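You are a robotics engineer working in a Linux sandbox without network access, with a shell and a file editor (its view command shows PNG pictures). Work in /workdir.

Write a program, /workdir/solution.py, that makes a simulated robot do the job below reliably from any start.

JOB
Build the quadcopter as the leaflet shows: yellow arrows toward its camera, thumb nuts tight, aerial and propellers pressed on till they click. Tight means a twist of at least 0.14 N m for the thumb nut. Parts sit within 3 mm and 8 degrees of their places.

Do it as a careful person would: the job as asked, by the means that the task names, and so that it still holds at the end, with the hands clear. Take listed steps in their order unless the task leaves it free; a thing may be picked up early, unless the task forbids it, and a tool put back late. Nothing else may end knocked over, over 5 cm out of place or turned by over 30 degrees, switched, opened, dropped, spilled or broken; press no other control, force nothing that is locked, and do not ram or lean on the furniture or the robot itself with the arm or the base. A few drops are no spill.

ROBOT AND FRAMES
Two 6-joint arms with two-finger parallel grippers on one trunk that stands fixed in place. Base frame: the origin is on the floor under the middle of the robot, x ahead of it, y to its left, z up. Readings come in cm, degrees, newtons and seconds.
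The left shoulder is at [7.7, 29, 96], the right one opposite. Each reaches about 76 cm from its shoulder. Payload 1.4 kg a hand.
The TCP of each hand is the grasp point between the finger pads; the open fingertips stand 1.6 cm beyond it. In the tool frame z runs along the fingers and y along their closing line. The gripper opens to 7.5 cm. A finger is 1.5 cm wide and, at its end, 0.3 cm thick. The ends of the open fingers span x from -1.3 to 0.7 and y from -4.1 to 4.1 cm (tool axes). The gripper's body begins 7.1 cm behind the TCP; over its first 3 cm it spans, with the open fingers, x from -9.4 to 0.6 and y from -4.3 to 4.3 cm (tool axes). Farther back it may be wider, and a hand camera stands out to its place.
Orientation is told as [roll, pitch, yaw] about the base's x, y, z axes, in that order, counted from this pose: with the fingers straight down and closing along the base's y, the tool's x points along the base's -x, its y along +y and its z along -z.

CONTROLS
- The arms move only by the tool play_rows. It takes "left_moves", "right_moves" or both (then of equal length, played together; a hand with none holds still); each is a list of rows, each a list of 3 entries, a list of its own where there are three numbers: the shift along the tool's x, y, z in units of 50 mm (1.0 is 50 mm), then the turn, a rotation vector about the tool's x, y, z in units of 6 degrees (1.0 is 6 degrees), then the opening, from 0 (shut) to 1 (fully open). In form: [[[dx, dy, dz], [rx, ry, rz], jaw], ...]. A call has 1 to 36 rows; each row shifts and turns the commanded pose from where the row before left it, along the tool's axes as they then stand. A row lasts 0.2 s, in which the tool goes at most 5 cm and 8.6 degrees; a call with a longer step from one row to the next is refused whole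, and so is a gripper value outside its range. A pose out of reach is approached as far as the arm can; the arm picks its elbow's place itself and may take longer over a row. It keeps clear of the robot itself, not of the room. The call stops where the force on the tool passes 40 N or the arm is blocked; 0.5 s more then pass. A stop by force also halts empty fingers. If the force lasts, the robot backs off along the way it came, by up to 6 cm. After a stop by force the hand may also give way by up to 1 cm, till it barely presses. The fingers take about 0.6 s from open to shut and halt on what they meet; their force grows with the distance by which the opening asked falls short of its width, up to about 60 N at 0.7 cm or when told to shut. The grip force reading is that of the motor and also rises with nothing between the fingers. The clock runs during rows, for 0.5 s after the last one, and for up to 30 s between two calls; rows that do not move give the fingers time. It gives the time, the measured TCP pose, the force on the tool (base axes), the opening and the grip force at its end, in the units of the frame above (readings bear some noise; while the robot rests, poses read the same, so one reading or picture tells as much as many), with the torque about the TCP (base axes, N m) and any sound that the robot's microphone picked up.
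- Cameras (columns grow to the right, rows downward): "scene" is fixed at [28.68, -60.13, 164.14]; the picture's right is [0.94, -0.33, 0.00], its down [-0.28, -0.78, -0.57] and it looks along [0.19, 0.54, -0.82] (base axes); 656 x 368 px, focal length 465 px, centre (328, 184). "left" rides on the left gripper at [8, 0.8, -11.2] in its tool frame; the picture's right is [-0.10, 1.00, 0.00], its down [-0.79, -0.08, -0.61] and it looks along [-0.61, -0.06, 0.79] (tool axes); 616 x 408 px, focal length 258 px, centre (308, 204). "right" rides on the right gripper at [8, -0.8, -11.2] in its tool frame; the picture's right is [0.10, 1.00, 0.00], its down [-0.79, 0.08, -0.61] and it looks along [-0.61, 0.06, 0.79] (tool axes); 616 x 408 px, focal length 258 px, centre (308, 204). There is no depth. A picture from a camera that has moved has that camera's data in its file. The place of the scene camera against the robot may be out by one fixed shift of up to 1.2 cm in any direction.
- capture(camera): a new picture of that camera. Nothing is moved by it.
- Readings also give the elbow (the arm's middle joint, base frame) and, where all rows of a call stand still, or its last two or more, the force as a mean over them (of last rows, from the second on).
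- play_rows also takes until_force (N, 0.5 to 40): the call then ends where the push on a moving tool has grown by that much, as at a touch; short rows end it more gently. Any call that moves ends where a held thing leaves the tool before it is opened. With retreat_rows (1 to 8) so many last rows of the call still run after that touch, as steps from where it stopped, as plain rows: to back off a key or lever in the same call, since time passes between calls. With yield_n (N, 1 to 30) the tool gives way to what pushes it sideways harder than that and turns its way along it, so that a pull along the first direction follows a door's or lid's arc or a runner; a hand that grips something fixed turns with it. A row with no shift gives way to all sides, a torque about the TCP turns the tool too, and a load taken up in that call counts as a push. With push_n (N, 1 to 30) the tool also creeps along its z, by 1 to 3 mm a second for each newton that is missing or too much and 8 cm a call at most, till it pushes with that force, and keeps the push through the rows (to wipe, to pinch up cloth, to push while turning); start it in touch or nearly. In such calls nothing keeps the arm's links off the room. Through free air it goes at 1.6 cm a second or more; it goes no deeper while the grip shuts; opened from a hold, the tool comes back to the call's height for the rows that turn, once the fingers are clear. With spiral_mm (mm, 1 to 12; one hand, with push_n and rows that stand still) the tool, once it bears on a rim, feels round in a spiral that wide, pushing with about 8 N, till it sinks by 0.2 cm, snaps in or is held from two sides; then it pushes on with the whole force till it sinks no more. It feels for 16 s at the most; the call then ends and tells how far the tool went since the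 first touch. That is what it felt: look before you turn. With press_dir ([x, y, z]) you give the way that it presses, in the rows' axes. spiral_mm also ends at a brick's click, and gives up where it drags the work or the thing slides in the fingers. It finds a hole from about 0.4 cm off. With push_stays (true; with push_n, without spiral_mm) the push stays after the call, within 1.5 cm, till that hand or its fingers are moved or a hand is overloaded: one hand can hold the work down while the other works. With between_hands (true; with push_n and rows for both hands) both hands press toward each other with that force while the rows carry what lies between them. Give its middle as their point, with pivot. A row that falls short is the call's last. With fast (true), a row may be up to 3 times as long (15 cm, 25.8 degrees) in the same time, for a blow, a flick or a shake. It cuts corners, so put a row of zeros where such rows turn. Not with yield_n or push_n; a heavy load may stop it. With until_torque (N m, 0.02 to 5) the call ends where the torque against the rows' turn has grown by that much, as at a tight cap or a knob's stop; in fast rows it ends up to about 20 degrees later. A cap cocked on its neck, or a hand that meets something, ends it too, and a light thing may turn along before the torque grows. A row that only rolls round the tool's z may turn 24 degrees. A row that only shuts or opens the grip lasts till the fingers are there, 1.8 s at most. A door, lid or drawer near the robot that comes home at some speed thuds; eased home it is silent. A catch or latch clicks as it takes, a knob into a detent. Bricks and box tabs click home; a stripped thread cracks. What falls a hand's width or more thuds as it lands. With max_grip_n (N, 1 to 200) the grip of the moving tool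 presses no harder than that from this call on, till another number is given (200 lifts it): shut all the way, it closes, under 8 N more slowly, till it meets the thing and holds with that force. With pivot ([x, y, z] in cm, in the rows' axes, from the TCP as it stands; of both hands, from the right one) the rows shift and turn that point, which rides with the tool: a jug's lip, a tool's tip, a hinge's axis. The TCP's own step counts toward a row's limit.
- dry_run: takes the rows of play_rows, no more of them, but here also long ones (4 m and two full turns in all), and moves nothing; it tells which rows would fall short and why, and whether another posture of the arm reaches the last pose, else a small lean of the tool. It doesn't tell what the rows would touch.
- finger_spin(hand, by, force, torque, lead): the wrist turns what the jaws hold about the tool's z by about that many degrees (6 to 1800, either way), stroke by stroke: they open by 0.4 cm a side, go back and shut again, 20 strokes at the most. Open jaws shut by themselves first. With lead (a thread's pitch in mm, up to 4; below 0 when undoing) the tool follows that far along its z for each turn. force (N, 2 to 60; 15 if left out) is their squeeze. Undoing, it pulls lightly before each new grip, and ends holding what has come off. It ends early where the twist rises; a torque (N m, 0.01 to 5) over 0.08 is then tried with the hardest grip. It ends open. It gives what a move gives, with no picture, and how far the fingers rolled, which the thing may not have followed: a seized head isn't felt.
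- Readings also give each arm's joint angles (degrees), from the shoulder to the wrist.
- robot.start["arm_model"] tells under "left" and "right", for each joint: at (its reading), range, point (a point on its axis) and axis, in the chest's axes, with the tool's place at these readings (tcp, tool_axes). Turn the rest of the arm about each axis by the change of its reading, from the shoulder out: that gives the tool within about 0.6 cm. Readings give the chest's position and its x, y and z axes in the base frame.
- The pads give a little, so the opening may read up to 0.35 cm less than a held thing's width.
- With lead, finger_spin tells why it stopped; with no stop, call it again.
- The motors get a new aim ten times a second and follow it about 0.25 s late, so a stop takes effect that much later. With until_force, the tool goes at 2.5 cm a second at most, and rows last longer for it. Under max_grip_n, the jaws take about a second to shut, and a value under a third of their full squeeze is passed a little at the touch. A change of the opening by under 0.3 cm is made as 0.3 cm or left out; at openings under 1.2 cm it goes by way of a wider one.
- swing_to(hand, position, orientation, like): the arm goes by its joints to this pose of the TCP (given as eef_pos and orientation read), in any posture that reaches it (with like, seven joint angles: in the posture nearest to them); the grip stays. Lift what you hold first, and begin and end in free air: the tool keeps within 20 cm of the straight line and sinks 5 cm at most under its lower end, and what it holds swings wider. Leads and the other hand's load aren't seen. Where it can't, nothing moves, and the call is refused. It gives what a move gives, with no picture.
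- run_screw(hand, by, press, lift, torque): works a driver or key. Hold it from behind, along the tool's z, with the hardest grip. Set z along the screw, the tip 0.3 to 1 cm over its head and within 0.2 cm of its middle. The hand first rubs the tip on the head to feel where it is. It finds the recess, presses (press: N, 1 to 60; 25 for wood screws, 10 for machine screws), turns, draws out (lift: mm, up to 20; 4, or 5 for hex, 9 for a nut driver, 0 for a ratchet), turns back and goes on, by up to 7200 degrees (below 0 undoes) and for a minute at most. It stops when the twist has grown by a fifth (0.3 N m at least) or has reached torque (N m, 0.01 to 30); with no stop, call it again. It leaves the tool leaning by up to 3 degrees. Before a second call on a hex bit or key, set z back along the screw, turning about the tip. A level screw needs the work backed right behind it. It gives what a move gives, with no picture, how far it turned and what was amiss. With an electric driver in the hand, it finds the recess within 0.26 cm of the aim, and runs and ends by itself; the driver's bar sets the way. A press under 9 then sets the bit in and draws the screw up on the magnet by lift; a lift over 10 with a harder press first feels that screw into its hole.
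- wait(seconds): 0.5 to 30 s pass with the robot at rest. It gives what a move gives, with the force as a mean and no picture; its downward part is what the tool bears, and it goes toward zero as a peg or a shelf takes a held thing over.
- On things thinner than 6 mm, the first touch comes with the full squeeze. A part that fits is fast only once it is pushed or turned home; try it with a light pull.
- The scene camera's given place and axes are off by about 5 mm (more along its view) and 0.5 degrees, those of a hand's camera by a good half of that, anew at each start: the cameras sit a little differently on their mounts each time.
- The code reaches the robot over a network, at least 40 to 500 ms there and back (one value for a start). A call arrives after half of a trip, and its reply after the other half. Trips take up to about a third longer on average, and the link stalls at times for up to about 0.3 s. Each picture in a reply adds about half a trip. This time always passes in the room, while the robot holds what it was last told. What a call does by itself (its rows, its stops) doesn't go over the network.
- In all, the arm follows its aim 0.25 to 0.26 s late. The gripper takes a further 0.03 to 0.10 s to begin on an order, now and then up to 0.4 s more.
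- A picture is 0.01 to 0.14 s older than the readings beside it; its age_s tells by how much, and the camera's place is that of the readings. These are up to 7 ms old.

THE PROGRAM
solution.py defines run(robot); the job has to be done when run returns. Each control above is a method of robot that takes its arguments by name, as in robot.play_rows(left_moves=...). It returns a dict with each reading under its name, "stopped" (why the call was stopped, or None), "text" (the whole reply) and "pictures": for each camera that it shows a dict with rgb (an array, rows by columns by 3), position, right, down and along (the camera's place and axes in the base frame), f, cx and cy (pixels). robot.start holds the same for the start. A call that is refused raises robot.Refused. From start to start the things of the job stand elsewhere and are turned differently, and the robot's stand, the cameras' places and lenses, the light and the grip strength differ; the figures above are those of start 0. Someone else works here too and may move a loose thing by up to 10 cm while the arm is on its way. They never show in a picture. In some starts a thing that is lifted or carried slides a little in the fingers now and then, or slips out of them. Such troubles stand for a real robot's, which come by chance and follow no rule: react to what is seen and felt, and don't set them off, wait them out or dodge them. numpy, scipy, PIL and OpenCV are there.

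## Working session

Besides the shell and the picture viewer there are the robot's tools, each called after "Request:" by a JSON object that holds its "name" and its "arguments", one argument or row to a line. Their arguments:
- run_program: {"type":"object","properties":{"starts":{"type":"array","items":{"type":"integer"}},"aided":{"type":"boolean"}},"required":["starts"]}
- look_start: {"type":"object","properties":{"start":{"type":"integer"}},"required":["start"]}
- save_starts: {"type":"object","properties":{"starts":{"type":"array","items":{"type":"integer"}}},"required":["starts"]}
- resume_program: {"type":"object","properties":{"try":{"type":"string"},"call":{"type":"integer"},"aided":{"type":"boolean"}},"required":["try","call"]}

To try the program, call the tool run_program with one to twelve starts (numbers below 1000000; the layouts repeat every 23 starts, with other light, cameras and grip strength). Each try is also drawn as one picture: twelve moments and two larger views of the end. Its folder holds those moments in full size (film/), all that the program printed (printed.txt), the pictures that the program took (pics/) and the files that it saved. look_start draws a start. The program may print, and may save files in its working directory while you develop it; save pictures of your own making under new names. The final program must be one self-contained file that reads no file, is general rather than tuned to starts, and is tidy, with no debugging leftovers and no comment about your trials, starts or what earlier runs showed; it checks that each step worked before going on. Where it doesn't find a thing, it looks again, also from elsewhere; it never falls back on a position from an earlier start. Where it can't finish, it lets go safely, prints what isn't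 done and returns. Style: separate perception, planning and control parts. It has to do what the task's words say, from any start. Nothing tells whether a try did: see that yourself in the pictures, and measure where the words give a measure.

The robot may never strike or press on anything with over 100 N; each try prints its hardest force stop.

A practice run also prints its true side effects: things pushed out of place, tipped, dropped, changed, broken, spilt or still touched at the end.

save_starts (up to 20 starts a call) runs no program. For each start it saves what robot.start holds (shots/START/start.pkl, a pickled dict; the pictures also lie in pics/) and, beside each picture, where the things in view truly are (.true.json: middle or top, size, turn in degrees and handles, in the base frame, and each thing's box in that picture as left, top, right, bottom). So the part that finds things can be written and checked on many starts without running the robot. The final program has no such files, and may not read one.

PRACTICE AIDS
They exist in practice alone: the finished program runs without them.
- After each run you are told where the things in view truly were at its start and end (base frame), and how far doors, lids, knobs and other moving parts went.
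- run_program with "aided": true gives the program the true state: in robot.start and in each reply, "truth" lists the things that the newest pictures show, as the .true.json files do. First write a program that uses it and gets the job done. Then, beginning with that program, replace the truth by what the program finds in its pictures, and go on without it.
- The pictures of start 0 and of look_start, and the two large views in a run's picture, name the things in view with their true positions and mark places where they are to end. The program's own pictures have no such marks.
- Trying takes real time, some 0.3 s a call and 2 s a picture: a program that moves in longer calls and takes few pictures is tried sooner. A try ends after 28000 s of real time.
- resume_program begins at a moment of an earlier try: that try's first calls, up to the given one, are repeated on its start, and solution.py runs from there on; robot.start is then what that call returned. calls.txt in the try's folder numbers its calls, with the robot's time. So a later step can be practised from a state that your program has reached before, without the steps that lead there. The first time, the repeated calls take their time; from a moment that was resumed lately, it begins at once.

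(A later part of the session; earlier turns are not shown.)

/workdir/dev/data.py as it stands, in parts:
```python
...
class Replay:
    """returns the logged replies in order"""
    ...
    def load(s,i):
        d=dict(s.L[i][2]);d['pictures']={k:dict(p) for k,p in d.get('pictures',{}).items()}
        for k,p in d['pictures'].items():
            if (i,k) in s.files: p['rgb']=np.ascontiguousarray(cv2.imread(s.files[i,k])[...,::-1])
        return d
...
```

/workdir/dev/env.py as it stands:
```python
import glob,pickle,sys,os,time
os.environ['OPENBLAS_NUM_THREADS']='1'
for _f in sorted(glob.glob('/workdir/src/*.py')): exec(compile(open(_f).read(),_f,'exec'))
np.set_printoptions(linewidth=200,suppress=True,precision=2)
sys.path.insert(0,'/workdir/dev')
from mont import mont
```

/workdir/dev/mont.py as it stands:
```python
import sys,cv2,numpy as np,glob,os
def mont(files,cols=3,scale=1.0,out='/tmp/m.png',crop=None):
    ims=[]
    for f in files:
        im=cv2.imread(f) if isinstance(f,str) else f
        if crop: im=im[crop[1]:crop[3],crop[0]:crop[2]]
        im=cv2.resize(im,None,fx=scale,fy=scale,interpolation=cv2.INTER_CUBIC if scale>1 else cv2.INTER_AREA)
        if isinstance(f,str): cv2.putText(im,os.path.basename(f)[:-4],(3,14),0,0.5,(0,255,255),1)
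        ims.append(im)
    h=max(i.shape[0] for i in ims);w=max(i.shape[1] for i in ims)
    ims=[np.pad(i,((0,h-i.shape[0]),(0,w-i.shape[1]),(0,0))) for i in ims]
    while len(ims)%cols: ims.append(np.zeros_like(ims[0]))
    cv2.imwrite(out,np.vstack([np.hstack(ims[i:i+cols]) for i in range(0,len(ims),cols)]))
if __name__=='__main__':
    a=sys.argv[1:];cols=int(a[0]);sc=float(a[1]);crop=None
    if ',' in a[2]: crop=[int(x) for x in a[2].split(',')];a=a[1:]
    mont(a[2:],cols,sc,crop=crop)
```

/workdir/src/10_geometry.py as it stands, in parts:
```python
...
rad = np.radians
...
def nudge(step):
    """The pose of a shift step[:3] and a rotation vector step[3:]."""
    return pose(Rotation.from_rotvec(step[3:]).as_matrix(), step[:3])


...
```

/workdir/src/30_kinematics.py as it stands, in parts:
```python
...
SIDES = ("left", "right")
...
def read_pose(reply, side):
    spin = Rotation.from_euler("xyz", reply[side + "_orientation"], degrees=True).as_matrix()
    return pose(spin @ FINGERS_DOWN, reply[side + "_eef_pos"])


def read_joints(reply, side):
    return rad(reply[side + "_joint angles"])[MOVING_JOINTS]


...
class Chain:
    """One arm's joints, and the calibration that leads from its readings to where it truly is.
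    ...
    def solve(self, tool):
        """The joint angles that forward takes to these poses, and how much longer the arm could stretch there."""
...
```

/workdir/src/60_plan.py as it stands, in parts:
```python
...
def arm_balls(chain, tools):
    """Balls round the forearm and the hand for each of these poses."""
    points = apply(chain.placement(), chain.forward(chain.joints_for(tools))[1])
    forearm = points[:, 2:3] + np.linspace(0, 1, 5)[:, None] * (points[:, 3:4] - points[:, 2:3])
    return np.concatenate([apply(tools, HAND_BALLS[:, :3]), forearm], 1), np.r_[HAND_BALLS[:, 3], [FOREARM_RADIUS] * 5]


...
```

Request:
{"name": "run_program", "arguments": {
  "starts": [0,1,2,4]
}}

```text
start 0: the program ran to its end; ended at 275 s after 177 calls; force stops 0; side effects: none; picture: runs/012_start0/film.png
truly, at the start (base frame, cm): motor arm middle [48.0, 33.5, 77.0], turned -91.0 degrees; motor arm middle [62.0, 37.3, 77.7], turned -90.0 degrees; motor arm middle [39.0, 37.4, 77.0], turned -64.0 degrees; motor arm middle [54.9, 39.8, 77.7], turned -78.0 degrees; power board middle [68.4, 5.5, 75.8], turned 100.0 degrees; spacer middle [36.3, 25.7, 76.1], turned 101.0 degrees; spacer middle [41.9, 6.9, 76.1], turned 84.0 degrees; spacer middle [43.7, 16.2, 76.1], turned 64.0 degrees; spacer middle [45.4, -0.4, 76.1], turned -176.0 degrees; controller deck middle [61.5, -9.7, 76.4], turned 146.0 degrees; thumb nut middle [37.4, 5.8, 75.6], turned 120.0 degrees; thumb nut middle [50.1, -5.2, 75.6], turned 96.0 degrees; thumb nut middle [51.5, -9.6, 75.6], turned -127.0 degrees; thumb nut middle [43.9, -35.8, 75.6], turned 36.0 degrees; satellite aerial middle [57.2, 23.5, 76.2], turned 139.0 degrees; propeller middle [37.7, -27.3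, 75.8], turned -61.0 degrees
truly, at the end (base frame, cm): motor arm middle [50.1, 7.7, 78.5], turned 135.0 degrees; motor arm middle [62.0, 37.3, 77.7], turned -90.0 degrees; motor arm middle [61.2, -3.6, 77.9], turned -46.0 degrees; motor arm middle [61.3, 7.7, 77.9], turned 46.0 degrees; power board middle [68.4, 5.5, 75.8], turned 100.0 degrees; spacer middle [36.3, 25.7, 76.1], turned 101.0 degrees; spacer middle [41.9, 6.9, 76.1], turned 84.0 degrees; spacer middle [45.4, -0.4, 76.1], turned -176.0 degrees; controller deck middle [52.1, 11.2, 76.4], turned -153.0 degrees; thumb nut middle [37.4, 5.8, 75.6], turned 120.0 degrees; thumb nut middle [38.0, -10.0, 75.6], turned -29.0 degrees; thumb nut middle [51.5, -9.6, 75.6], turned -127.0 degrees; thumb nut middle [43.9, -35.8, 75.6], turned 36.0 degrees; satellite aerial middle [57.2, 23.5, 76.2], turned 141.0 degrees; propeller middle [37.7, -27.3, 75.8], turned -61.0 degrees; propeller middle [50.1, -28.6, 75.8], turned 79.0 degrees

start 1: the program ran to its end; ended at 894 s after 521 calls; force stops 0; side effects: none; picture: runs/012_start1/film.png
truly, at the start (base frame, cm): motor arm middle [52.6, 21.0, 77.0], turned -3.0 degrees; motor arm middle [61.4, 10.3, 77.0], turned -147.0 degrees; motor arm middle [41.7, 35.0, 77.7], turned -97.0 degrees; motor arm middle [55.0, 32.3, 77.7], turned -90.0 degrees; power board middle [68.8, -10.4, 75.8], turned 34.0 degrees; spacer middle [47.4, 5.7, 76.1], turned -92.0 degrees; spacer middle [39.6, 23.7, 76.1], turned 89.0 degrees; spacer middle [46.1, -8.8, 76.1], turned 40.0 degrees; spacer middle [42.1, 8.9, 76.1], turned -160.0 degrees; controller deck middle [74.7, -37.7, 76.4], turned 48.0 degrees; thumb nut middle [40.6, -2.8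, 75.6], turned -81.0 degrees; thumb nut middle [45.8, -14.7, 75.6], turned -83.0 degrees; thumb nut middle [45.4, -2.6, 75.6], turned 160.0 degrees; thumb nut middle [43.2, -21.1, 75.6], turned 19.0 degrees; satellite aerial middle [71.7, 33.2, 76.2], turned 9.0 degrees; propeller middle [39.5, -39.0, 76.6], turned -90.0 degrees
truly, at the end (base frame, cm): motor arm middle [49.9, -8.7, 77.7], turned -135.0 degrees; motor arm middle [49.8, 2.6, 77.7], turned 136.0 degrees; motor arm middle [61.1, 2.7, 77.7], turned 45.0 degrees; motor arm middle [61.2, -8.5, 77.7], turned -43.0 degrees; power board middle [55.5, -3.0, 78.6], turned -90.0 degrees; spacer middle [52.5, 0.0, 79.1], turned 72.0 degrees; spacer middle [58.4, 0.1, 79.1], turned 64.0 degrees; spacer middle [52.5, -6.0, 79.1], turned 136.0 degrees; controller deck middle [55.5, -3.0, 81.7], turned -90.0 degrees; thumb nut middle [40.6, -2.8, 75.6], turned -81.0 degrees; thumb nut middle [45.8, -14.7, 75.6], turned -83.0 degrees; thumb nut middle [45.4, -2.6, 75.6], turned 160.0 degrees; thumb nut middle [43.2, -21.1, 75.6], turned 19.0 degrees; satellite aerial middle [71.7, 33.2, 76.2], turned 9.0 degrees; propeller middle [39.5, -39.0, 76.6], turned -90.0 degrees; propeller middle [54.1, -19.5, 75.8], turned 177.0 degrees

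start 2: the program ran to its end; ended at 281 s after 177 calls; force stops 0; side effects: none; picture: runs/012_start2/film.png
truly, at the start (base frame, cm): motor arm middle [49.8, 37.6, 77.7], turned -96.0 degrees; motor arm middle [65.3, 15.4, 77.0], turned -117.0 degrees; motor arm middle [41.0, 32.3, 77.7], turned -90.0 degrees; motor arm middle [56.3, 33.6, 77.7], turned -96.0 degrees; power board middle [66.4, -20.3, 76.3], turned 9.0 degrees; spacer middle [50.5, 22.8, 76.1], turned 156.0 degrees; spacer middle [56.6, 10.3, 76.1], turned -9.0 degrees; spacer middle [57.5, 15.7, 76.1], turned 38.0 degrees; spacer middle [44.4, 21.8, 76.1], turned -81.0 degrees; controller deck middle [66.0, -39.0, 77.2], turned -90.0 degrees; thumb nut middle [44.5, -9.6, 75.6], turned 167.0 degrees; thumb nut middle [35.8, -27.4, 75.6], turned 77.0 degrees; thumb nut middle [46.6, -14.6, 75.6], turned -165.0 degrees; thumb nut middle [43.8, -5.7, 75.6], turned -48.0 degrees; satellite aerial middle [68.5, -1.5, 76.2], turned -12.0 degrees; propeller middle [45.0, -41.2, 75.8], turned -109.0 degrees
truly, at the end (base frame, cm): motor arm middle [49.8, 2.6, 77.7], turned 135.0 degrees; motor arm middle [53.9, -9.6, 77.5], turned -135.0 degrees; motor arm middle [61.1, -8.5, 77.7], turned -45.0 degrees; motor arm middle [61.0, 2.7, 77.7], turned 45.0 degrees; power board middle [66.4, -20.3, 76.3], turned 9.0 degrees; spacer middle [50.5, 22.8, 76.1], turned 156.0 degrees; spacer middle [56.6, 10.3, 76.1], turned -9.0 degrees; spacer middle [57.5, 15.7, 76.1], turned 38.0 degrees; spacer middle [44.4, 21.8, 76.1], turned -81.0 degrees; controller deck middle [66.0, -39.0, 77.2], turned -90.0 degrees; thumb nut middle [44.5, -9.6, 75.6], turned 167.0 degrees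; thumb nut middle [46.6, -14.6, 75.6], turned -165.0 degrees; thumb nut middle [43.8, -5.7, 75.6], turned -48.0 degrees; satellite aerial middle [68.5, -1.5, 76.2], turned -12.0 degrees; propeller middle [45.0, -41.2, 75.8], turned -109.0 degrees; propeller middle [50.5, -39.0, 76.6], turned -90.0 degrees

start 4: the program ran to its end; ended at 341 s after 222 calls; force stops 0; side effects: none; picture: runs/012_start4/film.png
truly, at the start (base frame, cm): motor arm middle [68.4, 31.0, 76.9], turned -173.0 degrees; motor arm middle [60.7, 5.5, 77.0], turned -109.0 degrees; motor arm middle [41.0, 27.3, 77.7], turned -90.0 degrees; motor arm middle [55.0, 27.3, 77.7], turned -90.0 degrees; power board middle [68.9, -23.6, 75.8], turned 80.0 degrees; spacer middle [43.0, -12.7, 76.1], turned -69.0 degrees; spacer middle [47.8, 26.8, 76.1], turned 40.0 degrees; spacer middle [42.8, 12.0, 76.1], turned -107.0 degrees; spacer middle [46.9, 10.4, 76.1], turned 68.0 degrees; controller deck middle [68.3, -36.7, 77.2], turned -58.0 degrees; thumb nut middle [38.7, -16.2, 75.6], turned 73.0 degrees; thumb nut middle [54.6, -34.3, 75.6], turned -98.0 degrees; thumb nut middle [43.8, -25.8, 75.6], turned -174.0 degrees; thumb nut middle [36.1, -22.3, 75.6], turned 0.0 degrees; satellite aerial middle [69.0, 18.0, 76.2], turned 177.0 degrees; propeller middle [36.4, -43.0, 75.8], turned 89.0 degrees
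truly, at the end (base frame, cm): motor arm middle [49.9, -2.3, 77.7], turned 136.0 degrees; motor arm middle [49.9, -13.6, 77.7], turned -135.0 degrees; motor arm middle [61.1, -13.6, 77.7], turned -46.0 degrees; motor arm middle [61.2, -2.4, 77.7], turned 45.0 degrees; power board middle [55.2, -9.2, 80.6], turned -90.0 degrees; spacer middle [43.0, -12.7, 76.1], turned -69.0 degrees; spacer middle [47.8, 26.8, 76.1], turned 40.0 degrees; spacer middle [42.8, 12.0, 76.1], turned -107.0 degrees; spacer middle [46.9, 10.4, 76.1], turned 68.0 degrees; controller deck middle [68.3, -36.7, 77.2], turned -58.0 degrees; thumb nut middle [38.7, -16.2, 75.6], turned 73.0 degrees; thumb nut middle [54.6, -34.3, 75.6], turned -98.0 degrees; thumb nut middle [43.8, -25.8, 75.6], turned -174.0 degrees; thumb nut middle [36.1, -22.3, 75.6], turned 0.0 degrees; satellite aerial middle [69.0, 18.0, 76.2], turned 177.0 degrees; propeller middle [36.4, -43.0, 75.8], turned 89.0 degrees
```

```bash
cd /workdir; grep -v -e glide -e measure -e travel -e refit runs/012_start1/trace.txt | cut -c1-190
```

```text
  55.6 #36 MOVE spacer left (46.3,5.9,77.2) L11 b-49 -> (51.7,12.4,77.2) L10 b71 spot cost 4.8
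 103.9 #48 taken True w 1.16/1.27 [ 1.6 0.3 -0.4 0.2 0.4 -0.2]
 117.0 #55 MOVE orange motor arm left (60.9,10.4,77.1) L41 b34 -> (49.3,2.2,77.8) L50 b-45 front right orange motor arm cost 2.9
 133.3 #65 taken True w 1.51/1.56 [ 0.1 -0.4 0.1 0.6 0.1 0.5]
 148.3 #75 press 5 3 part [ -4.5 2.9 -11.9 1.1 1.6 0.1] F [ 5.4 -2.1 0.2] 
 148.3 #75 engaged True
 151.6 #76 press 12 2 part [-1.8 0.1 -0.4 0.3 0.3 0.2] F [ 0.5 -0.7 4.3] 
 151.6 #76 lowered True [-1.8 0.1 -0.4 0.3 0.3 0.2]
 155.9 #81 FITTED front right orange motor arm True [-0.8 0.1 0.3 0.7 0.1 0.9]
 155.9 #81 MOVE orange motor arm left (53.6,20.8,77.3) L19 b-3 -> (38.6,-9.4,77.1) L18 b-73 spot cost 6.1
 172.3 #90 taken False w 3.31/1.56 
 172.3 #90 MOVE power board right (66.2,-11.7,77.4) L40 b34 -> (56.1,7.6,77.3) L40 b56 spot cost 20.3
 188.9 #101 taken True w 3.28/3.36 [ 0.7 -0.4 0.9 -0. -0.4 0.1]
 203.2 #109 MOVE blue motor arm left (54.2,33.3,77.9) L46 b-90 -> (59.6,-8.0,77.9) L45 b-45 rear left blue motor arm cost 4.3
 220.3 #120 taken True w 1.51/1.56 [-1.5 0.3 -1.3 0.2 0.1 -0.3]
 236.8 #130 press 5 3 part [-2.7 0.3 -5.6 0.3 0.7 0.2] F [ 2.2 -1. 0.6] 
 236.8 #130 engaged True
 240.3 #131 press 13 2 part [0.1 0.8 9.9 0.3 0.5 0.3] F [-2.5 1.3 8.5] 
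 242.6 #132 press 7 3 part [-0.9 -0.6 9.6 0.2 0.4 0.1] F [ 1.1 -1.5 9.2] 
 244.9 #133 press 7 4 part [-1.4 -1. 9. 0.4 0.5 0.2] F [-0.7 0. 8.8] 
 247.3 #134 press 7 5 part [-1.3 0.1 7.9 0.7 0.8 0.2] F [ 1.2 -1.4 8.8] 
 247.3 #134 lowered False [-1.3 0.1 7.9 0.7 0.8 0.2]
 251.9 #139 FITTED rear left blue motor arm True [0.1 0.7 3.9 2.2 0.7 1.1]
 251.9 #139 MOVE blue motor arm left (40.6,33.2,77.7) L10 b-97 -> (43.9,13.7,77.1) L18 b-9 spot cost 7.3
 269.3 #148 taken False w 3.28/1.56 
 269.3 #148 MOVE blue motor arm left (40.4,32.1,77.4) L35 b83 -> (38.0,-13.2,77.0) L27 b-104 spot cost 7.8
 289.1 #158 taken False w 3.25/1.56 
 289.1 #158 MOVE blue motor arm left (40.4,32.9,78.0) L-21 b82 -> (37.3,9.6,77.4) L-28 b-93 spot cost 7.9
 302.3 #167 taken True w 1.51/1.56 [ 0.3 0.7 0.1 0.5 -0.6 -0.2]
 320.2 #175 MOVE blue motor arm right (37.1,6.4,77.1) L49 b86 -> (59.6,1.8,78.0) L40 b45 rear right blue motor arm cost 3.2
 336.5 #185 taken True w 1.51/1.56 [ 0.6 -0.4 0.1 0.3 -0.2 0.3]
 350.9 #195 press 5 3 part [-0.7 -1. -2. -0.2 -0. -0.1] F [5.2 2.9 1.2] 
 353.5 #196 press 9 3 part [ -1.7 -0.9 -10.5 -0.4 0.7 0.3] F [-1.4 -0.1 0.1] 
 353.5 #196 engaged True
 356.9 #197 press 12 2 part [-0.4 0. -0.7 0.1 0.1 0.2] F [2.4 2.1 2.2] 
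 356.9 #197 lowered True [-0.4 0. -0.7 0.1 0.1 0.2]
 361.4 #202 FITTED rear right blue motor arm True [ 0.5 0.1 0.2 -0.2 -0.3 0.7]
 361.4 #202 MOVE orange motor arm left (55.6,20.9,79.5) L48 b-3 -> (39.0,-21.1,79.3) L48 b-95 spot cost 6.7
 375.1 #210 taken True w 2.64/2.72 [-2.5 -0.2 -1.4 -0.3 2.5 -0.1]
 389.7 #218 MOVE orange motor arm right (39.1,-17.9,77.0) L10 b85 -> (48.8,-9.1,77.6) L20 b45 front left orange motor arm cost 1.4
 395.8 #220 taken False w 3.31/1.56 
 395.8 #220 MOVE orange motor arm right (38.6,-17.2,77.0) L1 b95 -> (48.8,-9.0,77.7) L10 b45 front left orange motor arm cost 1.6
 406.7 #228 taken True w 1.51/1.56 [ 0.1 -0.7 -0.8 1.1 -0.4 -0.1]
 419.8 #237 press 5 3 part [ -2. -1.4 -10.8 -0.6 0.9 -0.1] F [-8.8 -4.1 -0.7] 
 419.8 #237 engaged True
 423.1 #238 press 12 2 part [-0.7 -0.4 -0.1 -0.3 0.5 0. ] F [3.9 2.1 3.2] 
 423.1 #238 lowered True [-0.7 -0.4 -0.1 -0.3 0.5 0. ]
 427.7 #243 FITTED front left orange motor arm True [-0.8 -0.9 0.3 -0.3 -0.1 -0.1]
 427.7 #243 MOVE power board left (56.9,9.8,77.5) L30 b-34 -> (52.8,27.0,77.2) L30 b-86 spot cost 8.3
 442.1 #251 taken True w 3.31/3.22 [ 1.4 0.4 0.4 -0.1 0.6 0. ]
 453.7 #258 MOVE power board left (53.0,25.5,77.4) L30 b94 -> (53.9,-3.1,80.0) L30 b0 power board cost 3.3
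 469.5 #266 taken True w 3.31/3.22 [-1. 0.4 2.1 0. -0. -0.2]
 485.9 #276 press 5 3 part [ -2. -1.3 -11.6 0.6 0.7 -0.1] F [-1. 0.9 0.3] 
 485.9 #276 engaged True
 488.8 #277 press 10 2 part [-0.7 -1.8 0. 0.3 0.1 -0.1] F [ 4.1 -3.6 3.6] 
 488.8 #277 lowered True [-0.7 -1.8 0. 0.3 0.1 -0.1]
 493.1 #282 FITTED power board True [ 0.2 -0.9 0.7 0.4 -0.3 -0.1]
 493.1 #282 MOVE spacer right (40.6,8.6,77.4) L31 b16 -> (57.1,-6.5,80.3) L30 b30 rear left spacer cost 1.9
 509.0 #291 taken True w 1.16/1.27 [ 1.7 -0.4 -1.3 0.2 2. 0.1]
 525.2 #301 press 5 3 part [-1.4 -1.1 -6.7 -0.4 0.3 0. ] F [-7.5 -3.1 1. ] 
 525.2 #301 engaged True
 528.1 #302 press 10 2 part [-0.3 -1.3 0.6 -0.2 -0.1 -0.2] F [-1.5 0.2 3.5] 
 528.1 #302 lowered True [-0.3 -1.3 0.6 -0.2 -0.1 -0.2]
 532.5 #307 FITTED rear left spacer True [-0.2 -0.6 1.6 0. -0.2 0.2]
 532.5 #307 MOVE spacer left (38.0,23.7,77.3) L35 b-9 -> (57.0,0.2,80.2) L35 b-30 rear right spacer cost 2.0
 551.3 #318 taken True w 1.19/1.27 [ 0.3 0.2 -1.6 -0.3 -1.7 0.1]
 565.5 #328 press 5 3 part [-1. -1.4 -3.3 0.2 0.3 -0.3] F [ 8.8 -5.5 4.4] 
 568.2 #329 press 9 3 part [-2.7 1. -3.8 0.5 0.8 -0.1] F [ 2.2 -1.4 3.6] 
 568.2 #329 engaged True
 571.4 #330 press 11 2 part [ 3.2 -2.2 -2.6 -0.4 -0.7 -0.1] F [ 3.6 -2.2 1.5] 
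 571.4 #330 lowered True [ 3.2 -2.2 -2.6 -0.4 -0.7 -0.1]
 575.7 #335 FITTED rear right spacer True [-0.3 -0.1 1.2 0.5 1.3 -0.3]
 575.7 #335 MOVE spacer left (51.8,13.3,77.1) L25 b-85 -> (51.3,0.3,80.0) L25 b-45 front right spacer cost 1.5
 592.1 #345 taken True w 1.16/1.27 [-1.2 0.2 0. 0.2 -0.6 -0.3]
 606.6 #355 press 5 3 part [-2.3 0.9 -6. 0.3 0.9 0. ] F [0.3 0.2 1.4] 
 606.6 #355 engaged True
 609.5 #356 press 10 2 part [-1.4 0.6 1. 0.1 0.5 0.1] F [-1.5 0.1 1.8] 
 609.5 #356 lowered True [-1.4 0.6 1. 0.1 0.5 0.1]
 613.9 #361 FITTED front right spacer True [-0.3 -0.2 1.8 -0.4 -0.9 0.8]
 613.9 #361 MOVE spacer right (44.9,-8.4,77.0) L30 b-58 -> (51.2,-6.6,80.0) L30 b45 front left spacer cost 2.2
 633.1 #373 taken True w 1.19/1.27 [ 0.7 -0.5 -0.7 0.4 2.3 0.1]
 648.3 #382 press 5 3 part [-1.7 -0.6 -7.5 -0.2 0. 0. ] F [-4.3 -1.9 1.6] 
 648.3 #382 engaged True
 651.4 #383 press 10 2 part [-0.9 1.2 0.7 0. -0. -0.1] F [4.4 2.4 3. ] 
 651.4 #383 lowered True [-0.9 1.2 0.7 0. -0. -0.1]
 655.9 #388 FITTED front left spacer True [-0.5 -1. 1.5 -1.2 0.3 0.6]
 655.9 #388 MOVE controller deck right (72.1,-37.2,78.8) L46 b5 -> (38.5,13.7,78.4) L55 b-11 spot cost 10.5
 662.0 #390 taken False w 3.19/1.52 
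 717.7 #426 SEARCHED; missing []
 717.7 #426 MOVE controller deck right (74.0,-36.6,78.3) L50 b-3 -> (39.5,23.5,78.4) L55 b92 spot cost 11.9
 735.4 #435 taken True w 1.36/1.52 [ 2.9 0.5 -3.5 0.4 3.4 0.8]
 820.0 #480 SEARCHED; missing []
 820.0 #480 MOVE controller deck right (67.8,-34.0,79.6) L44 b19 -> (39.0,12.7,78.4) L55 b-3 spot cost 9.1
 836.8 #488 taken True w 1.33/1.52 [-1.7 0.1 3.1 -1.8 0.6 -2.4]
 852.2 #496 MOVE controller deck right (41.5,11.1,77.4) L35 b115 -> (53.9,-3.1,82.2) L35 b0 controller deck cost 2.7
 868.6 #505 taken True w 2.87/3.00 [-2.7 -0.5 2.6 -0.1 1.1 -0.1]
 884.5 #514 press 5 3 part [-2.2 -1.3 -8.3 -0.3 0.7 0.1] F [-0.5 -0.7 0.7] 
 884.5 #514 engaged True
 886.2 #515 press 4 2 part [-0.8 -0.7 2.4 -0.4 0.1 0.1] F [2.3 2.9 4.3] 
 887.8 #516 press 3 3 part [-0.7 -0.8 1.9 -0.3 0.1 0.1] F [ 0.5 -0.5 4.9] 
 887.8 #516 lowered True [-0.7 -0.8 1.9 -0.3 0.1 0.1]
 892.2 #521 FITTED controller deck True [-0.2 -0.3 3. -0.2 0.1 0.1]
```

```bash
cd /workdir && for s in 0 2 4; do echo == $s; grep -v -e glide -e measure -e travel -e refit runs/012_start$s/trace.txt | cut -c1-150 | awk '/MOVE/{buf=""} {buf=buf"\n"$0; all[NR]=$0} /FITTED|taken False/{print} END{print "--last--" buf}'; done
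```

```text
== 0
 162.5 #95 FITTED rear left blue motor arm True [ 0.8 0. -0. 1. -0.9 0.1]
 178.3 #106 taken False w 3.28/1.56 
 237.0 #150 FITTED rear right blue motor arm True [-2.3 -0. 1.5 -0.9 1. 0.6]
 274.2 #177 FITTED front right orange motor arm True [-0.9 -0.8 8.4 -4.5 -0.3 0.4]
--last--
 237.0 #150 MOVE orange motor arm left (46.6,33.5,77.0) L11 b90 -> (48.4,8.3,77.6) L20 b-44 front right orange motor arm cost 1.2
 248.8 #158 taken True w 1.51/1.56 [ 0.8 0.3 0.3 0.9 0.2 -0.6]
 262.6 #168 press 5 3 part [ -2.2 4. -13.7 0.6 1. 0.2] F [ 2.1 -1.6 0. ] 
 262.6 #168 engaged True
 265.6 #169 press 11 2 part [-1.9 1.8 5.4 -0.3 0.3 0.2] F [-5.1 2.8 5.8] 
 267.3 #170 press 5 3 part [-2.2 1.6 4.8 0. 0.6 0.1] F [-3.7 1.5 5.9] 
 268.8 #171 press 4 4 part [-2.2 1.5 4.3 -0. 0.8 0.2] F [-6.2 3.8 7.1] 
 270.5 #172 press 4 5 part [-3. 0.3 3.7 0. 0.7 0. ] F [-6.3 4.4 8.7] 
 270.5 #172 lowered False [-3. 0.3 3.7 0. 0.7 0. ]
 274.2 #177 FITTED front right orange motor arm True [-0.9 -0.8 8.4 -4.5 -0.3 0.4]
 274.2 #177 bad fit
== 2
 111.8 #62 FITTED rear left blue motor arm True [ 0.4 0.5 0.1 0.3 -0.6 0.2]
 125.4 #70 taken False w 3.28/1.56 
 190.8 #111 FITTED rear right blue motor arm True [-0.4 -0. 0.2 0.1 -0.2 0.1]
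 223.4 #134 FITTED front right orange motor arm True [-0.2 -0.4 0.1 0. 0.4 0.3]
 280.5 #177 FITTED front left orange motor arm True [ -6.6 -3. -11.8 -3.4 0.7 0.6]
--last--
 246.2 #150 MOVE orange motor arm right (40.2,9.6,77.0) L21 b103 -> (49.2,-8.5,77.5) L30 b46 front left orange motor arm cost 1.8
 261.5 #161 taken True w 1.48/1.56 [-1.9 -2.4 3.4 1.5 -0.1 1.7]
 273.7 #171 press 5 3 part [-13. -6.8 -16.4 -1.8 2.9 -0.3] F [2. 0.4 0. ] 
 273.7 #171 engaged True
 276.6 #172 press 11 2 part [-7.8 -3.6 -8.3 -0.9 1.7 -0.2] F [0.7 0.4 0.1] 
 276.6 #172 lowered True [-7.8 -3.6 -8.3 -0.9 1.7 -0.2]
 280.5 #177 FITTED front left orange motor arm True [ -6.6 -3. -11.8 -3.4 0.7 0.6]
 280.5 #177 bad fit
== 4
 108.0 #61 FITTED rear left blue motor arm True [-0.4 -0. -0.1 -0.2 -0.4 0.1]
 171.0 #103 FITTED rear right blue motor arm True [ 0.4 -0.3 0.2 -0.4 -0.5 -0.3]
 208.5 #131 FITTED front right orange motor arm True [ 0. 0.4 0.2 0.5 -0. 0.8]
 264.6 #173 FITTED front left orange motor arm True [ 0.1 -0.7 0.1 -0.5 -0.1 -0. ]
 340.8 #222 FITTED power board True [-12.3 -11.3 28.7 0.3 1.4 -0.1]
--last--
 290.4 #192 MOVE power board right (57.5,-22.2,77.6) L30 b-48 -> (55.7,-7.9,80.2) L30 b91 power board cost 5.7
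 302.6 #201 taken True w 3.28/3.36 [-3.2 -0.6 1.1 0.7 -0.6 -0.1]
 320.0 #211 press 5 3 part [-12.9 -12.5 -3. -2.4 3.1 -0.7] F [-4.9 -6.8 5.4] 
 322.5 #212 press 9 3 part [-13.8 -12.5 -3.4 -2.4 3.3 -0.7] F [-9.9 -7.5 7.1] 
 325.0 #213 press 9 3 part [-16.6 -13. -5. -2.5 4.2 -0.9] F [-5.2 -7. 6.3] 
 325.0 #213 engaged True
 327.9 #214 press 11 2 part [-12.9 -12.4 31.5 -1.3 2.2 -1.3] F [ 1.5 -6.4 17.8] 
 331.1 #215 press 11 3 part [-13.2 -12.6 30.5 -1.3 2.7 -1.4] F [-9.9 -8.5 17.3] 
 334.0 #216 press 11 4 part [-13.2 -12.7 30.4 -1.3 3.1 -1.6] F [-5.8 -8.6 16.7] 
 336.9 #217 press 11 5 part [-13.1 -12.7 30.4 -1.1 3. -1.7] F [-1.4 -7.8 20.7] 
 336.9 #217 lowered False [-13.1 -12.7 30.4 -1.1 3. -1.7]
 340.8 #222 FITTED power board True [-12.3 -11.3 28.7 0.3 1.4 -0.1]
 340.8 #222 bad fit
```

```bash
cd /workdir && sed -n '/ 203.2 #109 MOVE/,/251.9 #139 FITTED/p' runs/012_start1/trace.txt | cut -c1-200; grep -h "refit" runs/012_start*/trace.txt | awk '{for(i=1;i<=NF;i++) if($i ~ /^0\.[0-9][0-9]$/){ if($i<0.2) print; break}}' | cut -c1-120 | head -30
```

```text
 203.2 #109 MOVE blue motor arm left (54.2,33.3,77.9) L46 b-90 -> (59.6,-8.0,77.9) L45 b-45 rear left blue motor arm cost 4.3
 208.2 #110 travel left True [ 1.8 1.9 2.4 0.1 -0.2 0.3] other (56.4,7.7,80.5) L40 b56
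 208.2 #111 refit blue motor arm 0.48 [-0.6 -2.8 1. -0. -0.1 0.1]
 210.5 #112 glide [ -2.4 -4.7 -15.4 -0.1 0. -0.2] miss [-0.3 1.4 0.1 0.2 -0.3 0.2] F [ 4.5 1.6 -0.1] 
 210.5 #113 refit blue motor arm 0.42 [ 0.1 -0.2 0.4 0.1 -0.7 -0. ]
 213.2 #114 glide [ 0.3 -1.6 -14.8 -0.1 -0.3 -0.2] miss [-1.9 -0.9 -4.7 -0.3 0.6 -0.2] F [ 2.7 1.3 -0.5] 
 214.5 #115 glide [ 1.9 0.9 3.7 0.3 -0.6 0.2] miss [ 1.5 0.4 2.2 0.1 -0.2 -0.2] F [-4.4 -1.1 0.2] 
 215.9 #116 glide [-1.5 -0.4 -2.2 -0.1 0.2 0.2] miss [ 1.4 0.8 1.6 0.2 -0.4 0.3] F [ 2.5 0.4 -0.8] 
 217.2 #117 glide [-1.4 -0.8 -1.6 -0.2 0.4 -0.3] miss [-1.1 -0.4 -0.2 -0.1 0.4 -0.1] F [-6.6 -1.8 0.8] 
 220.3 #119 glide [ 0. 0. 30. -0. 0. 0.] miss [-0.4 0.1 -1.5 0. 0.1 -0.1] F [ 1.3 0.6 -1.5] 
 220.3 #120 taken True w 1.51/1.56 [-1.5 0.3 -1.3 0.2 0.1 -0.3]
 226.3 #121 travel left True [ -3.1 3.5 -10.2 0.9 1.1 0. ] other (43.0,-8.5,86.3) L49 b70
 227.8 #122 glide [ 3.1 -3.5 0.2 -0.9 -1.1 -0. ] miss [-3.1 1.4 -2.8 0.2 0.6 0.1] F [-12. 9.2 -0.1] 
 227.8 #124 measure [0.19] [-3.1 0.2 -3.5 0. 6.6 0.5] fix [ 0.2 2. -0.6 0.1 0. 0.2] [-0.2 -0.9 -0.8 -0. -0. 0.1]
 230.9 #125 glide [ 1.8 -3. -7.1 -5.2 -5. 0.4] miss [ 0.8 0.3 -1.1 0.4 0.3 -0.2] F [ 2.7 -2.4 -0.7] 
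 230.9 #127 measure [0.29] [ 0.2 -0.3 -0. 0.5 2.1 -0.1] fix [ 1.9 -0.5 1.4 0.1 0.2 0.2] [-0.3 -1. -0.6 -0.1 0. 0.1]
 233.4 #128 glide [ 0.8 2.3 3.2 -1.7 -2.2 0.6] miss [-0.2 -0.8 0.4 -0.2 -0.2 0.1] F [ 9.8 -6.4 -3. ] 
 234.9 #129 glide [ 0.2 0.8 -0.4 0.2 0.2 -0.1] miss [ 1.5 -0.7 1. -0.1 -0.1 -0. ] F [-2.9 3. -0.4] 
 236.8 #130 press 5 3 part [-2.7 0.3 -5.6 0.3 0.7 0.2] F [ 2.2 -1. 0.6] 
 236.8 #130 engaged True
 240.3 #131 press 13 2 part [0.1 0.8 9.9 0.3 0.5 0.3] F [-2.5 1.3 8.5] 
 242.6 #132 press 7 3 part [-0.9 -0.6 9.6 0.2 0.4 0.1] F [ 1.1 -1.5 9.2] 
 244.9 #133 press 7 4 part [-1.4 -1. 9. 0.4 0.5 0.2] F [-0.7 0. 8.8] 
 247.3 #134 press 7 5 part [-1.3 0.1 7.9 0.7 0.8 0.2] F [ 1.2 -1.4 8.8] 
 247.3 #134 lowered False [-1.3 0.1 7.9 0.7 0.8 0.2]
 251.9 #137 glide [ 0. 0. 30. -0. -0. 0.] miss [ 3.6 -0.8 3.9 -0.5 -0.8 0.1] F [-3.1 1.3 -1.5] 
 251.9 #139 measure [0.43] [ 1.4 0.6 -4.1 1.6 -0. 0.9] fix [ 1.8 -0.5 1.4 0. -0. 0.2] [-0.2 -1.5 -1. -0.2 0. 0.1]
 251.9 #139 FITTED rear left blue motor arm True [0.1 0.7 3.9 2.2 0.7 1.1]
 389.7 #218 refit orange motor arm 0.12 [-0.9 -3.4 0.5 -1.7 -1. -0. ]
 662.0 #390 refit controller deck 0.10 [ 9. -0.7 2.6 -0.5 -2.3 -1.9]
 728.5 #430 refit controller deck 0.17 [-1.4 -0. 1.3 0.8 0. 1.7]
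 763.1 #444 refit controller deck 0.01 [ 3.3 4.6 1.4 2.5 2.8 -4.2]
 212.5 #133 refit orange motor arm 0.18 [-1.5 3.3 2. 1.2 1.6 -0. ]
 214.1 #135 refit orange motor arm 0.14 [-0.3 0.7 0.4 0.6 0.7 0.3]
```

```bash
cd /workdir && sed -n '/ 223.4 #134 MOVE/,$p' runs/012_start2/trace.txt | cut -c1-200 | grep -v glide; sed -n '/ 290.4 #192 MOVE/,$p' runs/012_start4/trace.txt | cut -c1-200 | grep -v "press 11"; python3 dev/show.py 012_2 152 161 164:0,0,0,5 165:0,0,0,5 167:0,0,0,5 168:0,0,0,5
```

```text
 223.4 #134 MOVE orange motor arm left (61.8,11.9,79.8) L31 b4 -> (40.7,4.9,79.5) L31 b43 spot cost 7.9
 227.8 #135 travel left True [-0.5 -1.6 5.7 -0.2 -0.2 -0.3] other (44.2,-39.8,95.7) L15 b-0
 227.8 #136 refit orange motor arm 0.29 [ 0.1 1.9 0.4 0.5 1.6 -0.7]
 229.7 #138 refit orange motor arm 0.28 [ 0.5 0.1 -0.7 0.2 -0.1 0.2]
 234.6 #142 taken True w 2.66/2.72 [-0.1 0.3 0. -0. -0.1 0.2]
 238.2 #143 travel left True [-0.4 -1.3 1.4 -0.4 0.2 -0.2] other (44.2,-39.8,95.8) L15 b-0
 246.2 #150 refit orange motor arm 0.28 [-1.6 -1. 1.7 -1.3 0.6 0.1]
 246.2 #150 MOVE orange motor arm right (40.2,9.6,77.0) L21 b103 -> (49.2,-8.5,77.5) L30 b46 front left orange motor arm cost 1.8
 251.6 #151 travel right True [-0.7 1.4 4. 0.1 -0. 0. ] other (43.8,39.9,95.9) L15 b-0
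 251.6 #152 refit orange motor arm 0.34 [ 0.3 -0.1 0.2 0.3 -1. 0.5]
 253.5 #154 refit orange motor arm 0.28 [ 0.2 0.3 -0.1 0.1 0.6 -0.2]
 261.5 #161 taken True w 1.48/1.56 [-1.9 -2.4 3.4 1.5 -0.1 1.7]
 265.3 #162 travel right True [-0.7 0.6 1.8 -0. -0.1 0.4] other (49.6,7.7,85.3) L45 b4
 266.7 #165 measure [0.04] [-0.2 0. -0.3 -0.4 -0.5 0.2] fix [-1.7 -0.7 1.4 -0. -0.2 -0. ] [ 1.3 0.1 -1. 0.1 0.1 0. ]
 268.6 #166 !! stopped in row 3 (right hand): the held thing left the tool; the commanded pose is now the measured one
 268.6 #168 measure [0.] [-0.7 2.3 -0.8 -1.7 -0.3 -0.8] fix [-1.6 -0.8 1.2 -0.1 -0.2 -0. ] [ 0.9 0.3 -1. 0. 0.2 0. ]
 273.7 #171 press 5 3 part [-13. -6.8 -16.4 -1.8 2.9 -0.3] F [2. 0.4 0. ] 
 273.7 #171 engaged True
 276.6 #172 press 11 2 part [-7.8 -3.6 -8.3 -0.9 1.7 -0.2] F [0.7 0.4 0.1] 
 276.6 #172 lowered True [-7.8 -3.6 -8.3 -0.9 1.7 -0.2]
 280.5 #177 measure [0.] [ 1.2 0.6 -3.5 -2.5 -1. 0.8] fix [-1.3 -1. 1.5 0.1 -0.1 0. ] [ 1.7 -0.2 -0.4 0.1 0.1 0.1]
 280.5 #177 FITTED front left orange motor arm True [ -6.6 -3. -11.8 -3.4 0.7 0.6]
 280.5 #177 bad fit
 290.4 #192 MOVE power board right (57.5,-22.2,77.6) L30 b-48 -> (55.7,-7.9,80.2) L30 b91 power board cost 5.7
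 294.6 #193 travel right True [-0.4 -0.6 2.9 0.4 -0. -0. ] other (44.0,40.1,95.9) L15 b0
 294.6 #194 refit power board 0.36 [-0.6 -0.1 0.6 -0.1 -0.4 -0. ]
 296.5 #195 glide [ -0.4 0.5 -16.4 -0.5 -0.4 -0. ] miss [-1.1 -0.1 -2.6 -0.2 0. -0. ] F [1. 0.4 0.7] 
 296.5 #196 refit power board 0.33 [ 0.1 -0. -0.2 -0.1 -0.2 0.1]
 298.3 #197 glide [ 1.1 0.1 -12.7 0. -0.2 0.1] miss [ 1. 0.2 1.5 -0. -0.1 0.1] F [-2.6 -0.2 1.2] 
 299.4 #198 glide [-1. -0.2 -2.5 0. 0.1 -0.1] miss [ 0.8 0. -0.2 0.1 -0.4 -0. ] F [ 2.2 0.4 -0.1] 
 302.6 #200 glide [ 0. 0. 30. 0. -0. 0.] miss [-1.7 -1.1 -1.1 -0.1 0.6 -0.1] F [-1.7 -1.2 -0.3] 
 302.6 #201 taken True w 3.28/3.36 [-3.2 -0.6 1.1 0.7 -0.6 -0.1]
 310.0 #202 travel right True [-33.5 -11.5 -20.8 -2.3 8.6 -0.4] other (52.7,6.0,85.1) L44 b5
 311.9 #203 glide [33.5 11.5 10.8 2.3 -8.6 0.4] miss [-12.3 -9.5 -13.1 -2.5 3.9 -0.5] F [ 1.9 -1.6 4.4] 
 311.9 #205 measure [0.27] [ 0.1 0. 0.4 -0.1 0.4 0. ] fix [-1.4 -1.7 1.3 -0.3 -0. -0.1] [ 2.9 -0.6 -1.6 0.1 0.2 0.1]
 314.4 #206 glide [11.7 12.5 5.4 3.1 -3.9 0.6] miss [-10.8 -11.1 -3.1 -2.6 2.8 -0.6] F [ 8.1 -0.2 2.5] 
 314.4 #208 measure [0.28] [ 0. -0. -0. -0.1 0. -0.1] fix [-1. -2. 0.9 -0.3 -0.1 -0.1] [ 5. 0.5 -0.4 -0.1 0.4 0.2]
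 316.8 #209 glide [12. 12.5 3.5 2.7 -3. 0.6] miss [ -9.6 -11.5 -2. -2.4 2.7 -0.7] F [ 3.8 -2.3 3.6] 
 318.3 #210 glide [ 9.6 11.5 2. 2.4 -2.7 0.7] miss [-11.5 -11.7 -3.5 -2.4 2.8 -0.6] F [ 4. -3.2 3.8] 
 320.0 #211 press 5 3 part [-12.9 -12.5 -3. -2.4 3.1 -0.7] F [-4.9 -6.8 5.4] 
 322.5 #212 press 9 3 part [-13.8 -12.5 -3.4 -2.4 3.3 -0.7] F [-9.9 -7.5 7.1] 
 325.0 #213 press 9 3 part [-16.6 -13. -5. -2.5 4.2 -0.9] F [-5.2 -7. 6.3] 
 325.0 #213 engaged True
 336.9 #217 lowered False [-13.1 -12.7 30.4 -1.1 3. -1.7]
 340.8 #220 glide [ 0. 0. 30. 0. -0. 0.] miss [ 9.5 22.5 -4.5 4.2 -2.7 1.7] F [2.3 0.6 0.5] 
 340.8 #222 measure [0.03] [ 0.8 1.5 -1.7 1.4 -1.5 1.6] fix [-0.7 -1.3 0.6 -0.1 -0. -0.1] [ 3.5 0.4 -1.6 0.1 0.3 0.2]
 340.8 #222 FITTED power board True [-12.3 -11.3 28.7 0.3 1.4 -0.1]
 340.8 #222 bad fit
```

View /tmp/m.png

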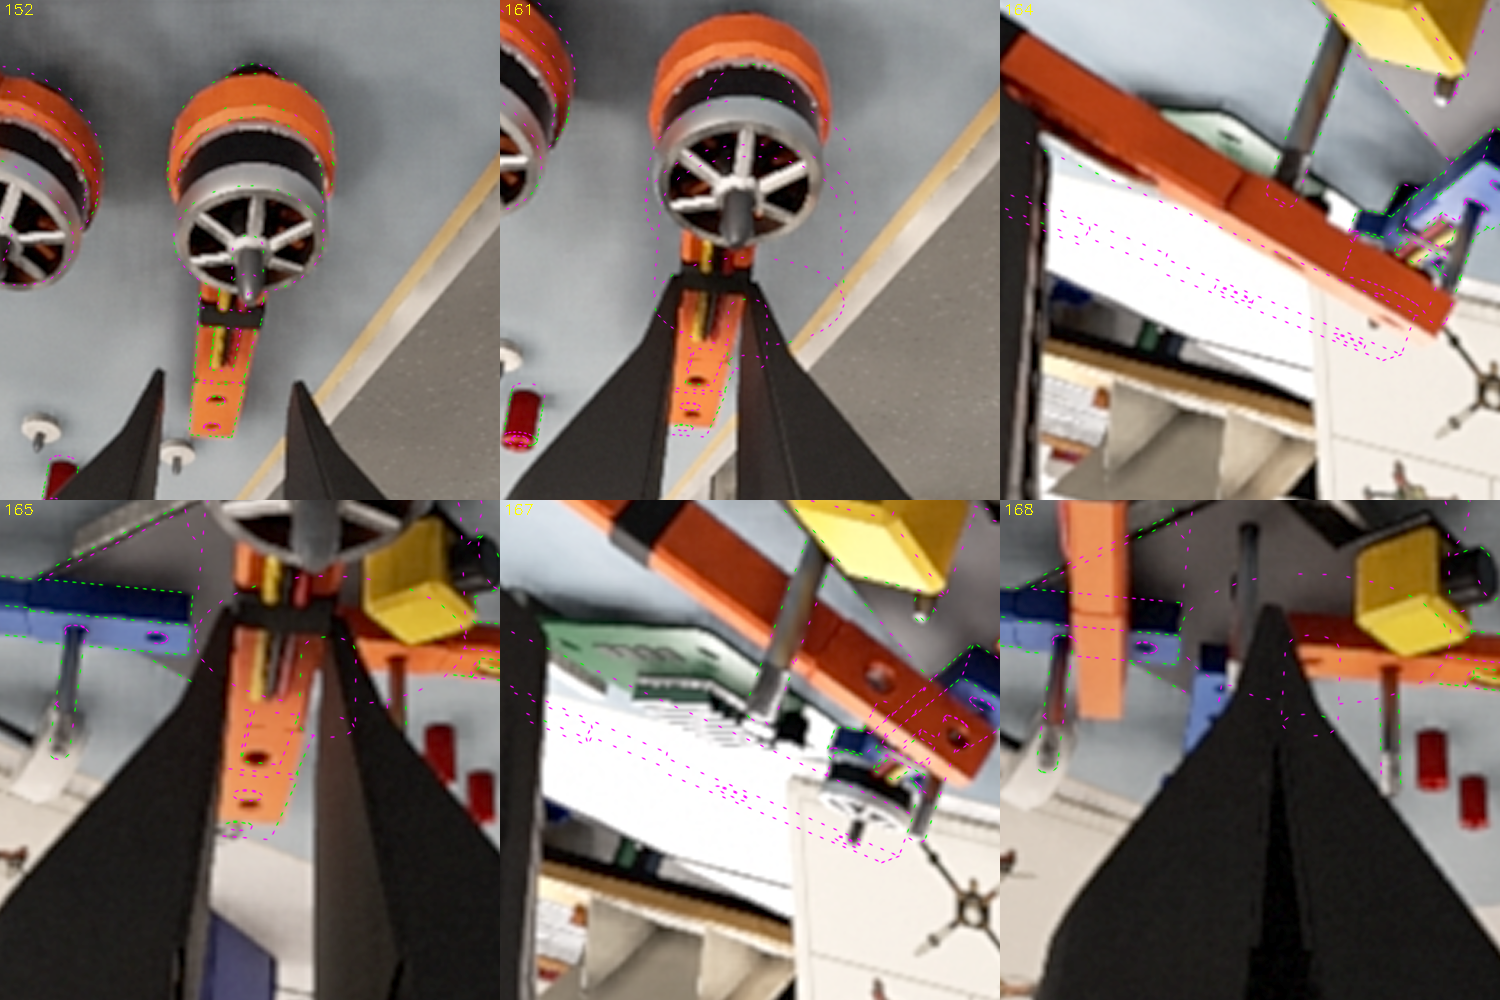

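```bash
cd /workdir && python3 - <<'E'
import pickle
L=pickle.load(open('runs/012_start4/log.pkl','rb'))
for i in (202,203,206):
    print(i,L[i][2]['text'])
E
python3 dev/show.py 012_4 204:0,0,0,12 205:0,0,0,12 207:0,0,0,7 208:0,0,0,7
```

```text
202 clock: 310.0
left_eef_pos: [52.9, 4.76, 85.75]
left_orientation: [-31.4, -39.8, 27.1]
left_ft_force: [-0.5, 0.4, 1.0]
left_moment: [-0.04, 0.05, -0.03]
left_width: 7.46
left_gripper_force: 0.0
left_joint angles: [28.0, 32.7, 0.0, 104.3, -5.5, 98.6, 39.6]
left_elbow: [20.4, 22.41, 118.21]
right_eef_pos: [52.15, -10.23, 83.64]
right_orientation: [12.1, -25.9, 84.3]
right_ft_force: [3.2, 0.2, 7.3]
right_moment: [-0.14, -0.04, 0.04]
right_width: 3.28
right_gripper_force: 59.4
right_joint angles: [18.3, 72.0, 0.0, 24.0, 85.2, 61.6, -69.1]
right_elbow: [31.7, -21.49, 104.21]
left joints allow a turn about the tool's z of: [160.0, -70.0]
right joints allow a turn about the tool's z of: [0.0, -40.0]
chest position: [-0.03, 0.01, 96.0]
chest axes: [[1.0, 0.0, 0.0002], [0.0, 1.0, 0.0], [-0.0002, 0.0, 1.0]]
203 clock: 311.9
left_eef_pos: [52.89, 4.76, 85.74]
left_orientation: [-31.4, -39.8, 27.1]
left_ft_force: [-0.5, 0.6, 1.3]
left_moment: [0.02, 0.02, -0.01]
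left_width: 7.46
left_gripper_force: 0.0
left_joint angles: [28.0, 32.7, 0.0, 104.3, -5.5, 98.6, 39.6]
left_elbow: [20.4, 22.41, 118.21]
right_eef_pos: [54.28, -10.05, 83.36]
right_orientation: [6.8, -26.0, 86.7]
right_ft_force: [1.9, -1.6, 4.4]
right_moment: [-0.03, 0.13, 0.06]
right_width: 3.28
right_gripper_force: 60.3
right_joint angles: [18.3, 74.7, 0.0, 18.6, 83.4, 63.4, -69.2]
right_elbow: [32.11, -21.38, 102.96]
right joints allow a turn about the tool's z of: [0.0, -40.0]
chest position: [-0.02, 0.01, 96.0]
chest axes: [[1.0, 0.0, 0.0001], [0.0, 1.0, 0.0], [-0.0001, 0.0, 1.0]]
206 clock: 314.4
left_eef_pos: [52.9, 4.77, 85.74]
left_orientation: [-31.4, -39.8, 27.1]
left_ft_force: [-1.2, 1.3, 0.5]
left_moment: [0.0, 0.04, -0.02]
left_width: 7.46
left_gripper_force: 0.1
left_joint angles: [28.0, 32.7, 0.0, 104.3, -5.5, 98.6, 39.6]
left_elbow: [20.4, 22.41, 118.21]
right_eef_pos: [54.39, -9.91, 83.58]
right_orientation: [5.6, -26.6, 87.2]
right_ft_force: [8.1, -0.2, 2.5]
right_moment: [-0.03, 0.19, 0.08]
right_width: 3.28
right_gripper_force: 59.7
right_joint angles: [18.4, 70.5, 0.0, 26.7, 78.3, 63.2, -69.1]
right_elbow: [31.5, -21.51, 104.81]
right joints allow a turn about the tool's z of: [0.0, -40.0]
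chest position: [-0.02, -0.0, 96.0]
chest axes: [[1.0, 0.0, 0.0001], [0.0, 1.0, 0.0001], [-0.0001, -0.0001, 1.0]]
```

```bash
cd /workdir && cat > /tmp/g.py <<'E'
exec(open('/workdir/dev/env.py').read());exec(open('/workdir/dev/data.py').read())
r=Replay('/workdir/runs/012_start4');L=r.L
ch={k:Chain(r.start,k) for k in SIDES}
cmd={k:read_pose(r.start,k) for k in SIDES}
for i,(n,kw,d) in enumerate(L):
    if n!='play_rows': continue
    for k in SIDES:
        for row in kw.get(k+'_moves',[]): cmd[k]=cmd[k]@nudge(np.r_[np.array(row[0])*5,np.array(row[1])*rad(6)])
    if i in (202,203,206,209,210,211):
        T={k:read_pose(d,k) for k in SIDES}
        a,ra=arm_balls(ch['left'],T['left'][None]);b,rb=arm_balls(ch['right'],T['right'][None])
        D=cdist(a[0],b[0])-ra[:,None]-rb
        print(i,'cmd',np.degrees(ch['right'].solve(cmd['right'])[0]),'got',np.degrees(read_joints(d,'right')),'gap',D.min(),np.unravel_index(D.argmin(),D.shape))
print(np.degrees(ch['right'].limits).T)
E
python3 /tmp/g.py; python3 dev/mont.py 2 1 runs/012_start4/film/$(ls runs/012_start4/film | tail -2 | head -1) runs/012_start4/pics/$(ls runs/012_start4/pics | grep left.png | sort -n | tail -2 | head -1); ls runs/012_start4/film
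```

```text
202 cmd [ 18.48  74.87  25.86  84.03  62.22 -69.39] got [ 18.3  72.   24.   85.2  61.6 -69.1] gap 4.725956182749772 (np.int64(2), np.int64(3))
203 cmd [ 18.66  74.3   20.42  78.98  62.9  -69.64] got [ 18.3  74.7  18.6  83.4  63.4 -69.2] gap 4.633302980806966 (np.int64(2), np.int64(3))
206 cmd [ 18.94  69.88  28.53  73.24  61.23 -69.4 ] got [ 18.4  70.5  26.7  78.3  63.2 -69.1] gap 4.569290274253585 (np.int64(2), np.int64(3))
209 cmd [ 19.2   71.    27.51  72.13  60.02 -69.34] got [ 18.3  70.9  25.5  78.5  63.  -68.9] gap 4.5432946343202465 (np.int64(2), np.int64(3))
210 cmd [ 19.48  70.03  28.04  70.94  58.97 -69.56] got [ 18.3  69.8  28.2  77.2  62.9 -68.9] gap 4.516081335315813 (np.int64(2), np.int64(3))
211 cmd [ 19.75  72.22  27.87  69.76  58.89 -69.6 ] got [ 18.3  70.6  26.7  78.1  62.9 -69. ] gap 4.478068744112458 (np.int64(2), np.int64(3))
[[-148.  -88.    2.  -88.    2. -118.]
 [ 173.  118.  175.   88.  178.  118.]]
00_0s.png
01_20s.png
02_38s.png
03_86s.png
04_108s.png
05_132s.png
06_147s.png
07_178s.png
08_212s.png
09_253s.png
10_299s.png
11_341s.png
```

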